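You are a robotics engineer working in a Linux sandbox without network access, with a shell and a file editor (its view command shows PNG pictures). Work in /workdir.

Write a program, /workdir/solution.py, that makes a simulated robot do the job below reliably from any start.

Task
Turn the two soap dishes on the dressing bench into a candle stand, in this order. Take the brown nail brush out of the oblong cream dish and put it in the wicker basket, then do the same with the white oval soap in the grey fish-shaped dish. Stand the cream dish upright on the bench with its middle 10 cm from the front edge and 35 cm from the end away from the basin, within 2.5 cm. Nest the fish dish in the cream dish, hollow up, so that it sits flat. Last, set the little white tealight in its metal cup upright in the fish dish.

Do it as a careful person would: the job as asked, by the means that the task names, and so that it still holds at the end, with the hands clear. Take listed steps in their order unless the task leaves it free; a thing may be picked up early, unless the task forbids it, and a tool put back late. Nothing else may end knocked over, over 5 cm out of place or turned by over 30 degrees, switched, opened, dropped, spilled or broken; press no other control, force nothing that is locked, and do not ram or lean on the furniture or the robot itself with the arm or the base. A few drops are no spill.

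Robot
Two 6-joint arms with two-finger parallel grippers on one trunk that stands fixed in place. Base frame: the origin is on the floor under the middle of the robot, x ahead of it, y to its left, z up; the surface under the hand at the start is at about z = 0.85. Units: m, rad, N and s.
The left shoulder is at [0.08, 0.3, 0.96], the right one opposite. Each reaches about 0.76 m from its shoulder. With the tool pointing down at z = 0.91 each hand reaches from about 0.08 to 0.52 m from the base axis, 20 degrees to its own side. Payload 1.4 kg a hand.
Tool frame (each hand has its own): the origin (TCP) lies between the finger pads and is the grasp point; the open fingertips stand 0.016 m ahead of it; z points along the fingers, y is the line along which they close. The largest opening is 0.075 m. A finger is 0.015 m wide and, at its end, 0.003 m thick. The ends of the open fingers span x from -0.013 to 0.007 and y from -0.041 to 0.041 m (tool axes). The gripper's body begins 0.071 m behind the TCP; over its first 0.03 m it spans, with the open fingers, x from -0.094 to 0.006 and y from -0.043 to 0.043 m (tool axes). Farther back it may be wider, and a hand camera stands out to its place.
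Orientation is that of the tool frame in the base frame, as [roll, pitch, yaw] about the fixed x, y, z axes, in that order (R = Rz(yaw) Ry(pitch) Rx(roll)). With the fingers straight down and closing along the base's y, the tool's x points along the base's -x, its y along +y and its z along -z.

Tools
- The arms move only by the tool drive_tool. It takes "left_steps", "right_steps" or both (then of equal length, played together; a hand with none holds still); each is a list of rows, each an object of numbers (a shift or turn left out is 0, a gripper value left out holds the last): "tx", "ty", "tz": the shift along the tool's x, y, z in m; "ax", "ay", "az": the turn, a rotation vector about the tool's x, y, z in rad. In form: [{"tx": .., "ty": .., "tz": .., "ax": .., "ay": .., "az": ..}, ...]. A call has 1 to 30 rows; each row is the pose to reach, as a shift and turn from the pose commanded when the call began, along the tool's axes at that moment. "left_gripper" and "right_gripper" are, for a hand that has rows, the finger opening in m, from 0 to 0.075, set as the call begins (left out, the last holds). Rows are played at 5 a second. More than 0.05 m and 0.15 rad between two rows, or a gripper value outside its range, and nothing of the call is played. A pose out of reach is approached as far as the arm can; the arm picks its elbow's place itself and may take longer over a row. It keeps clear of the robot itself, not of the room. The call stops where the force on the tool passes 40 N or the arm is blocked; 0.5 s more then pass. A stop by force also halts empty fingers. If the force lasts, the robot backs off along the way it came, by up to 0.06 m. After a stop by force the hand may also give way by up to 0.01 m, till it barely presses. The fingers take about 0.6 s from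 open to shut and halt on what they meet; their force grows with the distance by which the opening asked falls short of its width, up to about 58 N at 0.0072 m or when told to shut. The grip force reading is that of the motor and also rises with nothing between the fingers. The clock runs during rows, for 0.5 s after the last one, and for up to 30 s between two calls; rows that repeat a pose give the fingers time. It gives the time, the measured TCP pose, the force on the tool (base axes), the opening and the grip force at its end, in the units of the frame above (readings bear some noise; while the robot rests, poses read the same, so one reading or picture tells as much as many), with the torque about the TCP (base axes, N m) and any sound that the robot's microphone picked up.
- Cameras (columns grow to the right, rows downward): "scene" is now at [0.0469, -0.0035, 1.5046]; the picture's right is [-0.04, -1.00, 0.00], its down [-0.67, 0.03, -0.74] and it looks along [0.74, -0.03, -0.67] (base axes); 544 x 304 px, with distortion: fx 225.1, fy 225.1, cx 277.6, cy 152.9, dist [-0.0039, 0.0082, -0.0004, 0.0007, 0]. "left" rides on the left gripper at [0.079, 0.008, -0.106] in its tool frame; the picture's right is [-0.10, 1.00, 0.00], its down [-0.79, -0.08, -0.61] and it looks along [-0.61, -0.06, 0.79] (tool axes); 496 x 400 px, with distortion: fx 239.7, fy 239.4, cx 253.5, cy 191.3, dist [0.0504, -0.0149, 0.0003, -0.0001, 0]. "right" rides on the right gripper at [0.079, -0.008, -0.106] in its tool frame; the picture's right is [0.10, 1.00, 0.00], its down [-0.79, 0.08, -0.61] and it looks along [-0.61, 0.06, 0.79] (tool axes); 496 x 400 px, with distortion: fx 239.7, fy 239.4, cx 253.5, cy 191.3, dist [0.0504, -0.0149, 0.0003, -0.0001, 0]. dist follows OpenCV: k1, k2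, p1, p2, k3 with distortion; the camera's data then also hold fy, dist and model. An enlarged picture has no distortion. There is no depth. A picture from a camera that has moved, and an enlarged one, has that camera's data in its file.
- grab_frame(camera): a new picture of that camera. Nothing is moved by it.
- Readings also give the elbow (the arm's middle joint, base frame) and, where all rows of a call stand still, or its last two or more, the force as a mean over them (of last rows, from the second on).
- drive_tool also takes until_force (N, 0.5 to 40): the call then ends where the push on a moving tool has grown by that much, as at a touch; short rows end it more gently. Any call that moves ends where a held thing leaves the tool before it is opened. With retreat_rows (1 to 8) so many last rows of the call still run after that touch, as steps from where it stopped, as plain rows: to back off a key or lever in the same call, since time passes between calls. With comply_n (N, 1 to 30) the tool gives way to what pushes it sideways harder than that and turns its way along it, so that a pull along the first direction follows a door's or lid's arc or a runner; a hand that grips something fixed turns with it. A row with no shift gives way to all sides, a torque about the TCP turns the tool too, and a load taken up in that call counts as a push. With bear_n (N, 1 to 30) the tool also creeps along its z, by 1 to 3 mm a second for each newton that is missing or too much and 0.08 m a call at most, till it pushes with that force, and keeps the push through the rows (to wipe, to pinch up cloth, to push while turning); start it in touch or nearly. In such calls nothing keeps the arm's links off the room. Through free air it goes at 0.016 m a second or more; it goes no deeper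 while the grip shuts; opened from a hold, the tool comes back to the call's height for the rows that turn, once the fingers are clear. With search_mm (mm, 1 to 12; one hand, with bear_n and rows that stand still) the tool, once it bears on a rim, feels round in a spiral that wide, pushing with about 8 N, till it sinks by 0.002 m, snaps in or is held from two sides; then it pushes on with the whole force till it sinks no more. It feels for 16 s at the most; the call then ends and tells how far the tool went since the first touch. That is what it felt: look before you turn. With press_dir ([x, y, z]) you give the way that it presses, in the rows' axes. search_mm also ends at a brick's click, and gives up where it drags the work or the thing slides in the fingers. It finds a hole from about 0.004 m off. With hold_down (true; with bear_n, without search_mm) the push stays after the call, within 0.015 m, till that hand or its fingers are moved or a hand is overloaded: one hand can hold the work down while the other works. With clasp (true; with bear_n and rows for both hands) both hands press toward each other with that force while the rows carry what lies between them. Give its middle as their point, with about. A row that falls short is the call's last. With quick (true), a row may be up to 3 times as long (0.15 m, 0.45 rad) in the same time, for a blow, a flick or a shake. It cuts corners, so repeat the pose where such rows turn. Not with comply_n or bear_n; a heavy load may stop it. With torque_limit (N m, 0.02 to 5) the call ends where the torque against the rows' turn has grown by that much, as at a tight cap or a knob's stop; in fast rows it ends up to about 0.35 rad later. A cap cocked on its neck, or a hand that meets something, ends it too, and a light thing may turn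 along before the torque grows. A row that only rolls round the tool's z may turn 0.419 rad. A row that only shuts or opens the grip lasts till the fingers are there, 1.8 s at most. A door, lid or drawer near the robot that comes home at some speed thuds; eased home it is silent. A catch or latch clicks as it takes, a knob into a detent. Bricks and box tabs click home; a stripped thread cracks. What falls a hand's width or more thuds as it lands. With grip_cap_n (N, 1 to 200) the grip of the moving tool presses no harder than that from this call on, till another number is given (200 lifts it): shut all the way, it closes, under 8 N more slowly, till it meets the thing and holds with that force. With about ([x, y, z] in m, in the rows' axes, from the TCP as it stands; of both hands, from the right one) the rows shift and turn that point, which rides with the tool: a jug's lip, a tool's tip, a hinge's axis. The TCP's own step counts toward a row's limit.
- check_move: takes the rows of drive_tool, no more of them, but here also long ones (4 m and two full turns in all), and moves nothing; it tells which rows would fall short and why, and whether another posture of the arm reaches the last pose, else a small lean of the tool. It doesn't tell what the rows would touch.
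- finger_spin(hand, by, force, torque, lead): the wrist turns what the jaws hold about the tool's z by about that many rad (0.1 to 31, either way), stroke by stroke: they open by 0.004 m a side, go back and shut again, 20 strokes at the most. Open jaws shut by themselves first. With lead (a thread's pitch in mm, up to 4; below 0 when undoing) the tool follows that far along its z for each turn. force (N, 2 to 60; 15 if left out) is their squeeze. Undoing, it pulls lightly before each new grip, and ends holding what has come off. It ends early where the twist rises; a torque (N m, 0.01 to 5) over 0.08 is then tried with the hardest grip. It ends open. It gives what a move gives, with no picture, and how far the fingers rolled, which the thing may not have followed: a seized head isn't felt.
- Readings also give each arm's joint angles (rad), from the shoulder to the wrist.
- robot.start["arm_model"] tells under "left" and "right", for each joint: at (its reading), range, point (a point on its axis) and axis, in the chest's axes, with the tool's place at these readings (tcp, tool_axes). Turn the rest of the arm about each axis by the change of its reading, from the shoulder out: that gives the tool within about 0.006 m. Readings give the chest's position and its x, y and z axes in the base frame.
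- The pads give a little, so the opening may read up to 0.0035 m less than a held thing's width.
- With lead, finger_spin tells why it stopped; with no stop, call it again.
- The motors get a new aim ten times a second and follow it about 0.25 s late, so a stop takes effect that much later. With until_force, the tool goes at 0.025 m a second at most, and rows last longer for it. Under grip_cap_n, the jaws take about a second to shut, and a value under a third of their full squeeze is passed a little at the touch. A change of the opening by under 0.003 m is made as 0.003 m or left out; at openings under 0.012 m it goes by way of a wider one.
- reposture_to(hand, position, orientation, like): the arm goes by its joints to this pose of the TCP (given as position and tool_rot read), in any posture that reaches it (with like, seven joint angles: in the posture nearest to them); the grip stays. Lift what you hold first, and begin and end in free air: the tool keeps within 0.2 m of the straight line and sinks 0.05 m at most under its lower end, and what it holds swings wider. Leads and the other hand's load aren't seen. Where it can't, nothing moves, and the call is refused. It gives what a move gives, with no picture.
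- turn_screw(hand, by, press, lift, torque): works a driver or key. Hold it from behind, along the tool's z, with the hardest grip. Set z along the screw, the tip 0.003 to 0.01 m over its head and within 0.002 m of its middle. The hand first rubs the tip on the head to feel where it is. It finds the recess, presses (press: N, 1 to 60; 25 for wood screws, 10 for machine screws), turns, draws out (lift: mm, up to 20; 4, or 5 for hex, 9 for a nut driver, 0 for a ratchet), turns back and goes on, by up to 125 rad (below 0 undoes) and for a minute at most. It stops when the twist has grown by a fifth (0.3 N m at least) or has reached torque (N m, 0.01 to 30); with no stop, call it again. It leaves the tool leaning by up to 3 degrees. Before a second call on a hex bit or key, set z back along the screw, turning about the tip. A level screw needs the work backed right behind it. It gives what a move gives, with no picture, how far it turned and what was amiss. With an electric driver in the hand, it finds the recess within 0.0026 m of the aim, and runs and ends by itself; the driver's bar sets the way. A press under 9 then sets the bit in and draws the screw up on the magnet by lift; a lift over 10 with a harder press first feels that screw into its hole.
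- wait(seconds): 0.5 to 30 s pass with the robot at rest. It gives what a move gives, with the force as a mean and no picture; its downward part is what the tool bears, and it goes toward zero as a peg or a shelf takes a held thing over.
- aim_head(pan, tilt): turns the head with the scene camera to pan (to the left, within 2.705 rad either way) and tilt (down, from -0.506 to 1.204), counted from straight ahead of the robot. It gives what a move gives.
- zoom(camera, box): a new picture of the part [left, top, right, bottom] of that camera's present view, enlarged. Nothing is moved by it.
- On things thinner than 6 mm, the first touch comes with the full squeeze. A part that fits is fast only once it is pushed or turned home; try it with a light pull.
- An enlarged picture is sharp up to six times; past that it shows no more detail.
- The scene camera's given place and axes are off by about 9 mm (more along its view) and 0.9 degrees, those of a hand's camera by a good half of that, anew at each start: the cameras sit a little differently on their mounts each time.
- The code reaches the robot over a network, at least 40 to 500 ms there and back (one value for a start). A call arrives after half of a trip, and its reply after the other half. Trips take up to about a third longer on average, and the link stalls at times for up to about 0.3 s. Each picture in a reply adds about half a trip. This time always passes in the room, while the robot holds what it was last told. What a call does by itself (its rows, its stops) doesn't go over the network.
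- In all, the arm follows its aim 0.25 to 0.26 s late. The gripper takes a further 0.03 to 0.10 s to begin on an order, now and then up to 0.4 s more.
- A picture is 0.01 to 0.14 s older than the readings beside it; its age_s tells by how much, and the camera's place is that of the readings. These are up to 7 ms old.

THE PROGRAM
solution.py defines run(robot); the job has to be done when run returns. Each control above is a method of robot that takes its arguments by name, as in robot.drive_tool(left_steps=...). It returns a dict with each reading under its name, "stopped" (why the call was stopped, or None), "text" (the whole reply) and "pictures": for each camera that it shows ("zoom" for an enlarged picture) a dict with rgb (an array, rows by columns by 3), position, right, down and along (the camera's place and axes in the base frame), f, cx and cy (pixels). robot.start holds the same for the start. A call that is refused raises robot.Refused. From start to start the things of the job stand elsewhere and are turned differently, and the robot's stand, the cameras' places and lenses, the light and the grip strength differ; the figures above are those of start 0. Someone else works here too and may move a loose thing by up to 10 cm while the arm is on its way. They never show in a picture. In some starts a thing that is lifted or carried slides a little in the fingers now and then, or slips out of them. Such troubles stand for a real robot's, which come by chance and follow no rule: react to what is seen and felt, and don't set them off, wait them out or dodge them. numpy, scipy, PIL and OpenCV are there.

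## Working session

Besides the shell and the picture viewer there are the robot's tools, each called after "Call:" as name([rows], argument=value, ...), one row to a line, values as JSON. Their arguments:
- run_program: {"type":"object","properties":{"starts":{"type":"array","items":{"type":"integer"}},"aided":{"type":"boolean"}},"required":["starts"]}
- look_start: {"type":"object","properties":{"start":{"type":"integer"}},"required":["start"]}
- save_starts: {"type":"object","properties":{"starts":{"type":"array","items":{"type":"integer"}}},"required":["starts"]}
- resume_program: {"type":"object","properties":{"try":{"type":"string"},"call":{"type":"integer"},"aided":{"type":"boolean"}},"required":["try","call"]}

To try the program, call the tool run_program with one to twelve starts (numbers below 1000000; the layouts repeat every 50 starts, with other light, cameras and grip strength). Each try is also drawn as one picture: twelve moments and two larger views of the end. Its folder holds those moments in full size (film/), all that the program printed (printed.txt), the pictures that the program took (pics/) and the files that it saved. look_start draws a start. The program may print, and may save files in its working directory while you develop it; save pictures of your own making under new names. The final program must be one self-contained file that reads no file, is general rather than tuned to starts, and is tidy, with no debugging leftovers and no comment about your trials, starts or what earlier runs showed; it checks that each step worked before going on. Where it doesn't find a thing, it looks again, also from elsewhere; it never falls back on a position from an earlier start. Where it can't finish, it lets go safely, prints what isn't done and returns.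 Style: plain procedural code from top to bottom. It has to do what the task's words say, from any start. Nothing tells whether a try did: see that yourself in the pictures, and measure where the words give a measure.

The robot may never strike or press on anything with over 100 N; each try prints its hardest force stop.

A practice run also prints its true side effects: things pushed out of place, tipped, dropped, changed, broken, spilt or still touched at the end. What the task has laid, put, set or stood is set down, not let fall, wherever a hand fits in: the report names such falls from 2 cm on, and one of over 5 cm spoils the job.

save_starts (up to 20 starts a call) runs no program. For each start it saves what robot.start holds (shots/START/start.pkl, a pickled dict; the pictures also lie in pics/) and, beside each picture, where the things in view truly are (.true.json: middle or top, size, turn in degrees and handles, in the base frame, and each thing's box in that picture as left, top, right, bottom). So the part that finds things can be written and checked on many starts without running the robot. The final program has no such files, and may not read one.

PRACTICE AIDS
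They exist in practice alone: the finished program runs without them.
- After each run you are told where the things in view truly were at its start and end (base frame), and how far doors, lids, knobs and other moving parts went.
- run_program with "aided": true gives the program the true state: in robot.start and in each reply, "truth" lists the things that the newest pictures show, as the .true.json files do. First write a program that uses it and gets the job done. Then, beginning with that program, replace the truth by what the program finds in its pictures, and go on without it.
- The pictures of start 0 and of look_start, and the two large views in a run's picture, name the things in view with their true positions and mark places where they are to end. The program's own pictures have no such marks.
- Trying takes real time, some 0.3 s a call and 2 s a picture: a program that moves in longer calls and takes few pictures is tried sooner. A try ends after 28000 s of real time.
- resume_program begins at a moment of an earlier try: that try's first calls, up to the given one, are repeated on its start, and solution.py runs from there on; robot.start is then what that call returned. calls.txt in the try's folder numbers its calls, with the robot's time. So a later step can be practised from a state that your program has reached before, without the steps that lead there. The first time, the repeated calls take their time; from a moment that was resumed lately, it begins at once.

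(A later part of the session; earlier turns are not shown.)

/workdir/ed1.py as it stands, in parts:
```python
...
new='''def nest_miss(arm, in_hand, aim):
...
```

View /workdir/moves045.png

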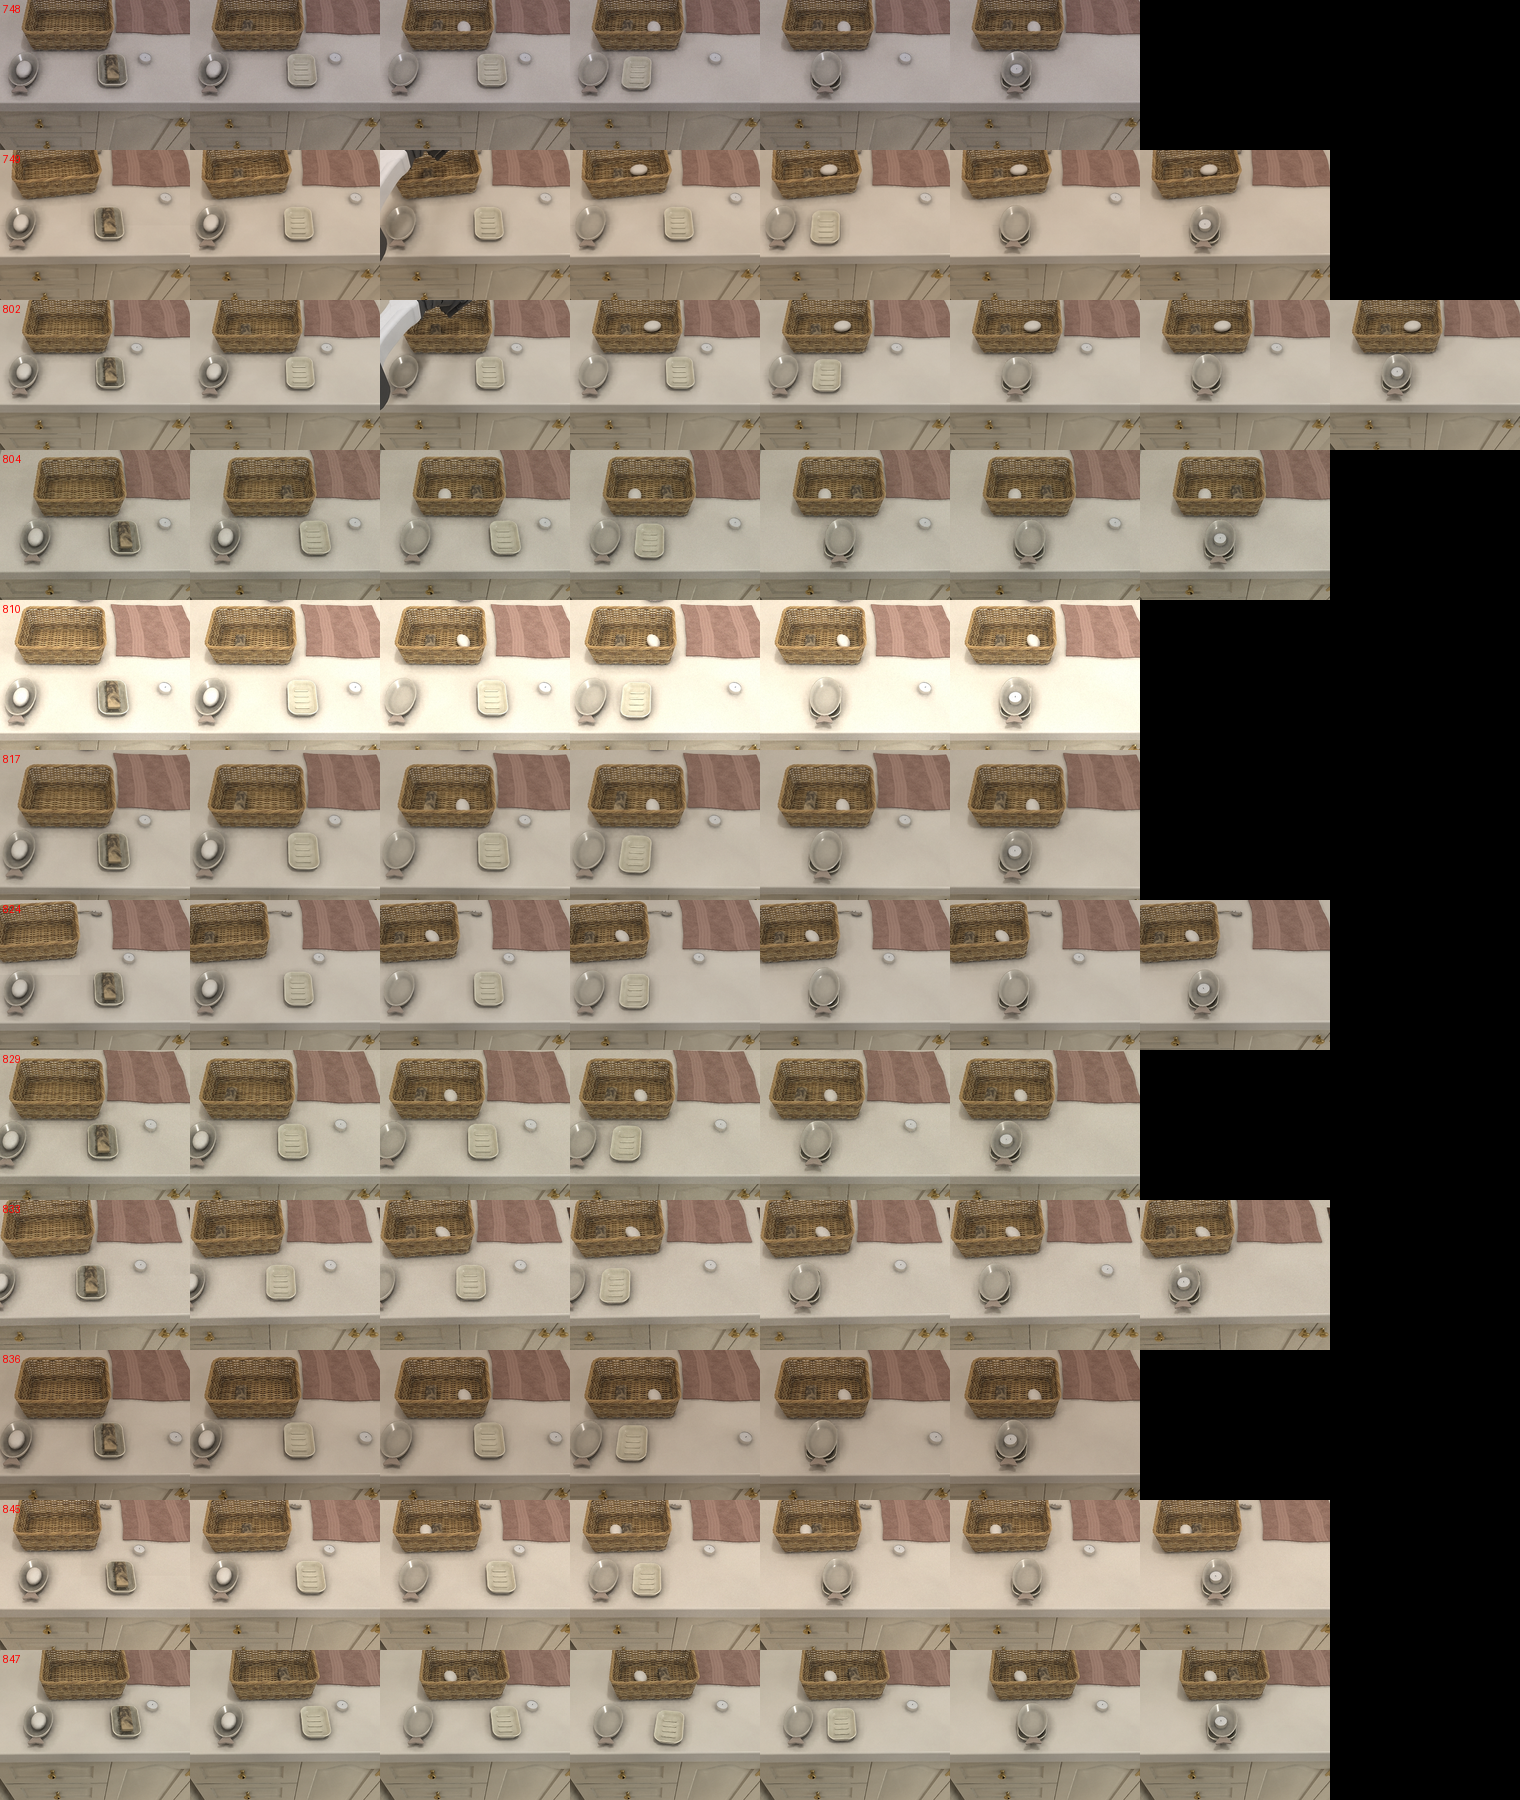

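View /workdir/ends045.png

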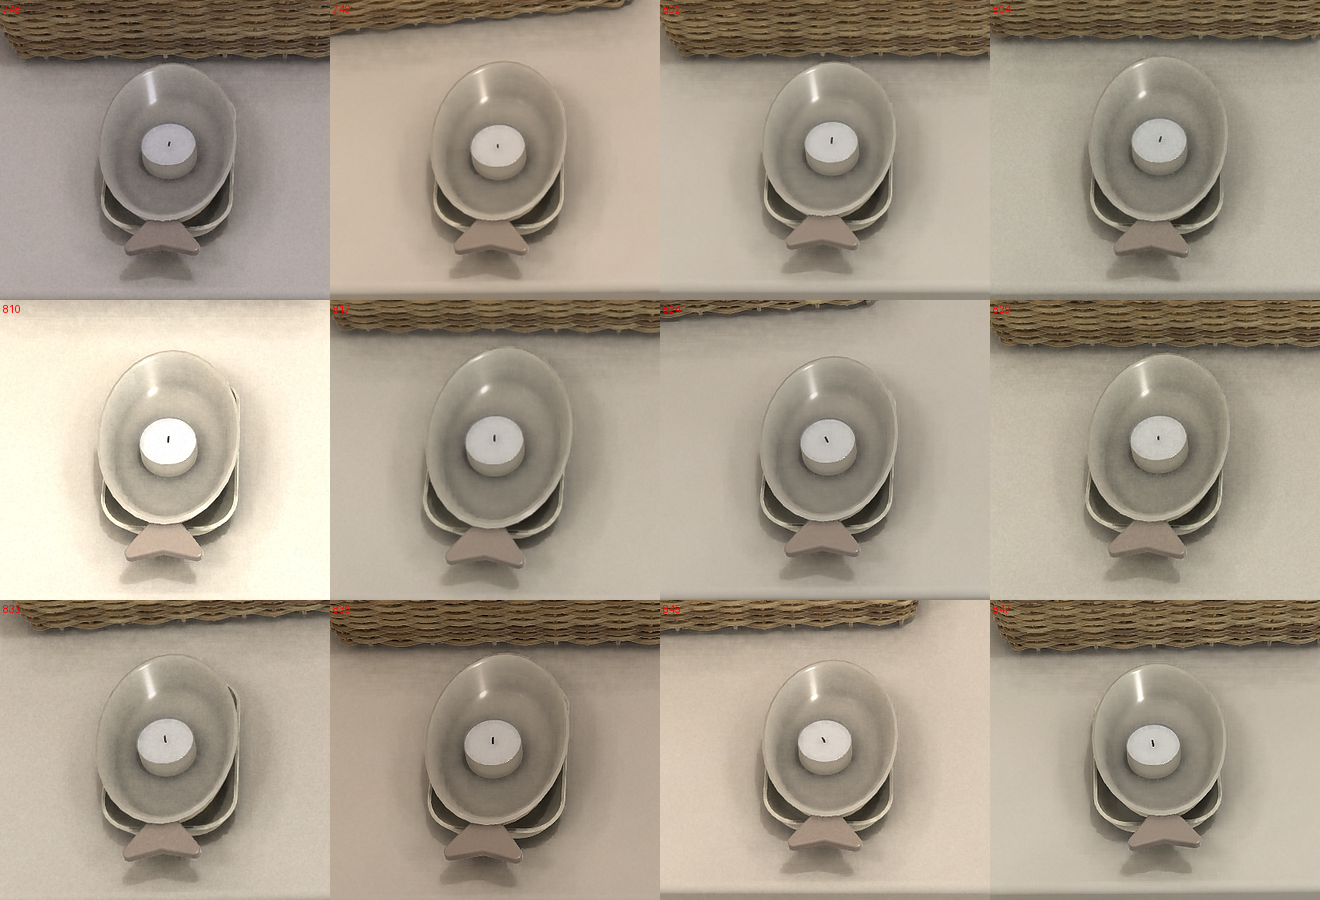

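```bash
cd /workdir; python3 - <<'E'
import glob,os
from PIL import Image,ImageDraw
S=[]
for run,a,b in(('847',92,106),('833',189,196)):
    S+=[(run,f) for f in sorted(glob.glob('runs/045_start%s/pics/*.png'%run)) if a<=int(os.path.basename(f)[:3])<=b and 'zoom' not in f and 'scene' not in f]
print(S)
W=Image.new('RGB',(372*4,300*((len(S)+3)//4)))
for i,(r,f) in enumerate(S):
    W.paste(Image.open(f).convert('RGB').resize((372,300)),((i%4)*372,(i//4)*300));ImageDraw.Draw(W).text(((i%4)*372+3,(i//4)*300+3),r+' '+os.path.basename(f),fill=(255,0,0))
W.save('o.png')
E
sed -n 72,100p runs/045_start847/calls.txt | tr '\n' ';'; echo; grep -nE "^\s*#|print\(" solution.py | cut -c1-150
```

```text
[('847', 'runs/045_start847/pics/094_right.png'), ('847', 'runs/045_start847/pics/098_right.png'), ('847', 'runs/045_start847/pics/101_right.png'), ('833', 'runs/045_start833/pics/191_right.png')]
72 140.2 s zoom;73 148.5 s drive_tool;74 148.6 s grab_frame;75 151.6 s drive_tool;76 154.1 s drive_tool;77 155.8 s drive_tool;78 155.9 s grab_frame;79 161.3 s drive_tool;80 161.5 s grab_frame;81 165.9 s drive_tool;82 167.8 s drive_tool;83 173.3 s drive_tool;84 175.0 s drive_tool;85 175.1 s zoom;86 175.3 s zoom;87 175.6 s zoom;88 175.8 s zoom;89 185.7 s drive_tool;90 187.9 s drive_tool;91 191.6 s drive_tool;92 191.8 s grab_frame;93 194.6 s drive_tool;94 196.7 s drive_tool;95 198.3 s drive_tool;96 198.5 s grab_frame;97 202.3 s drive_tool;98 204.1 s drive_tool;99 205.3 s drive_tool;100 206.6 s drive_tool;
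17:# ---------------------------------------------------------------- poses
86:# ---------------------------------------------------------------- shapes
87:# A thing's frame has its origin under its middle, x along its length (the fish's tail at -x) and z up.
91:# From the bottom up: a later thing may lie in an earlier one and hide it.
93:# What holds other things: the height of its floor, and the half length and width within which they lie on it.
208:# ---------------------------------------------------------------- pictures
500:# ---------------------------------------------------------------- the arms
691:# ---------------------------------------------------------------- keeping clear
693:# Things as obstacles: offset along x, half length, half width and corner radius of the top, its height,
694:# half the wall's thickness, and the slope of the wall's inner side (None for a solid thing).
765:# ---------------------------------------------------------------- ways through the air
791:# ---------------------------------------------------------------- choosing grasps and places
793:# For each thing: the fingers' opening on the way in, its widths between them (the brush may lie on any face),
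794:# how far those may be off, and how hard to squeeze it.
798:# Where a dish's long side is pinched: the middle of its rim (y, z), and the slope of its wall.
895:# ---------------------------------------------------------------- finding the things
988:# ---------------------------------------------------------------- the hand cameras
1056:# ---------------------------------------------------------------- the head camera
1166:# ---------------------------------------------------------------- handling
1386:# ---------------------------------------------------------------- the job
1388:# Each step's thing and its goal: what it is to stand on, and where in that one's frame.
1459:            print('Not done as asked, since it slipped and fell in:', STEPS[kind])
1478:            print('The robot refused a call:', refusal)
1482:        print('Not done:', STEPS[kind])
```

View /workdir/o.png

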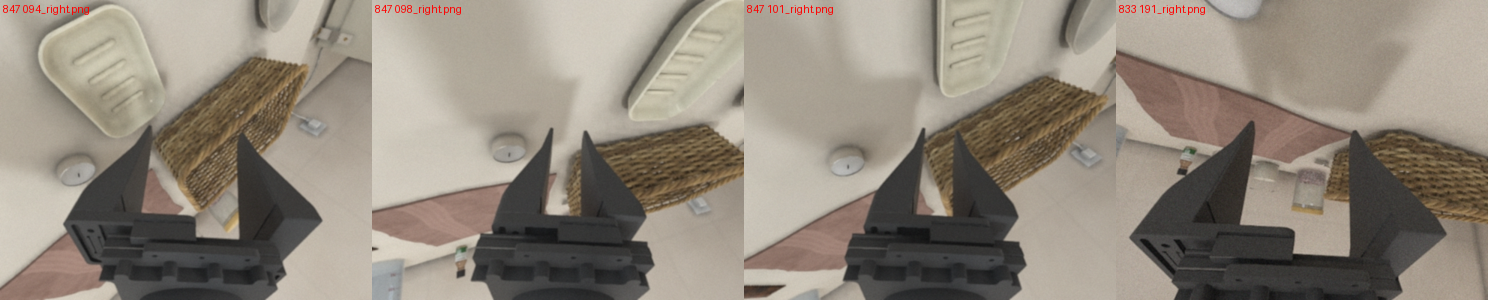

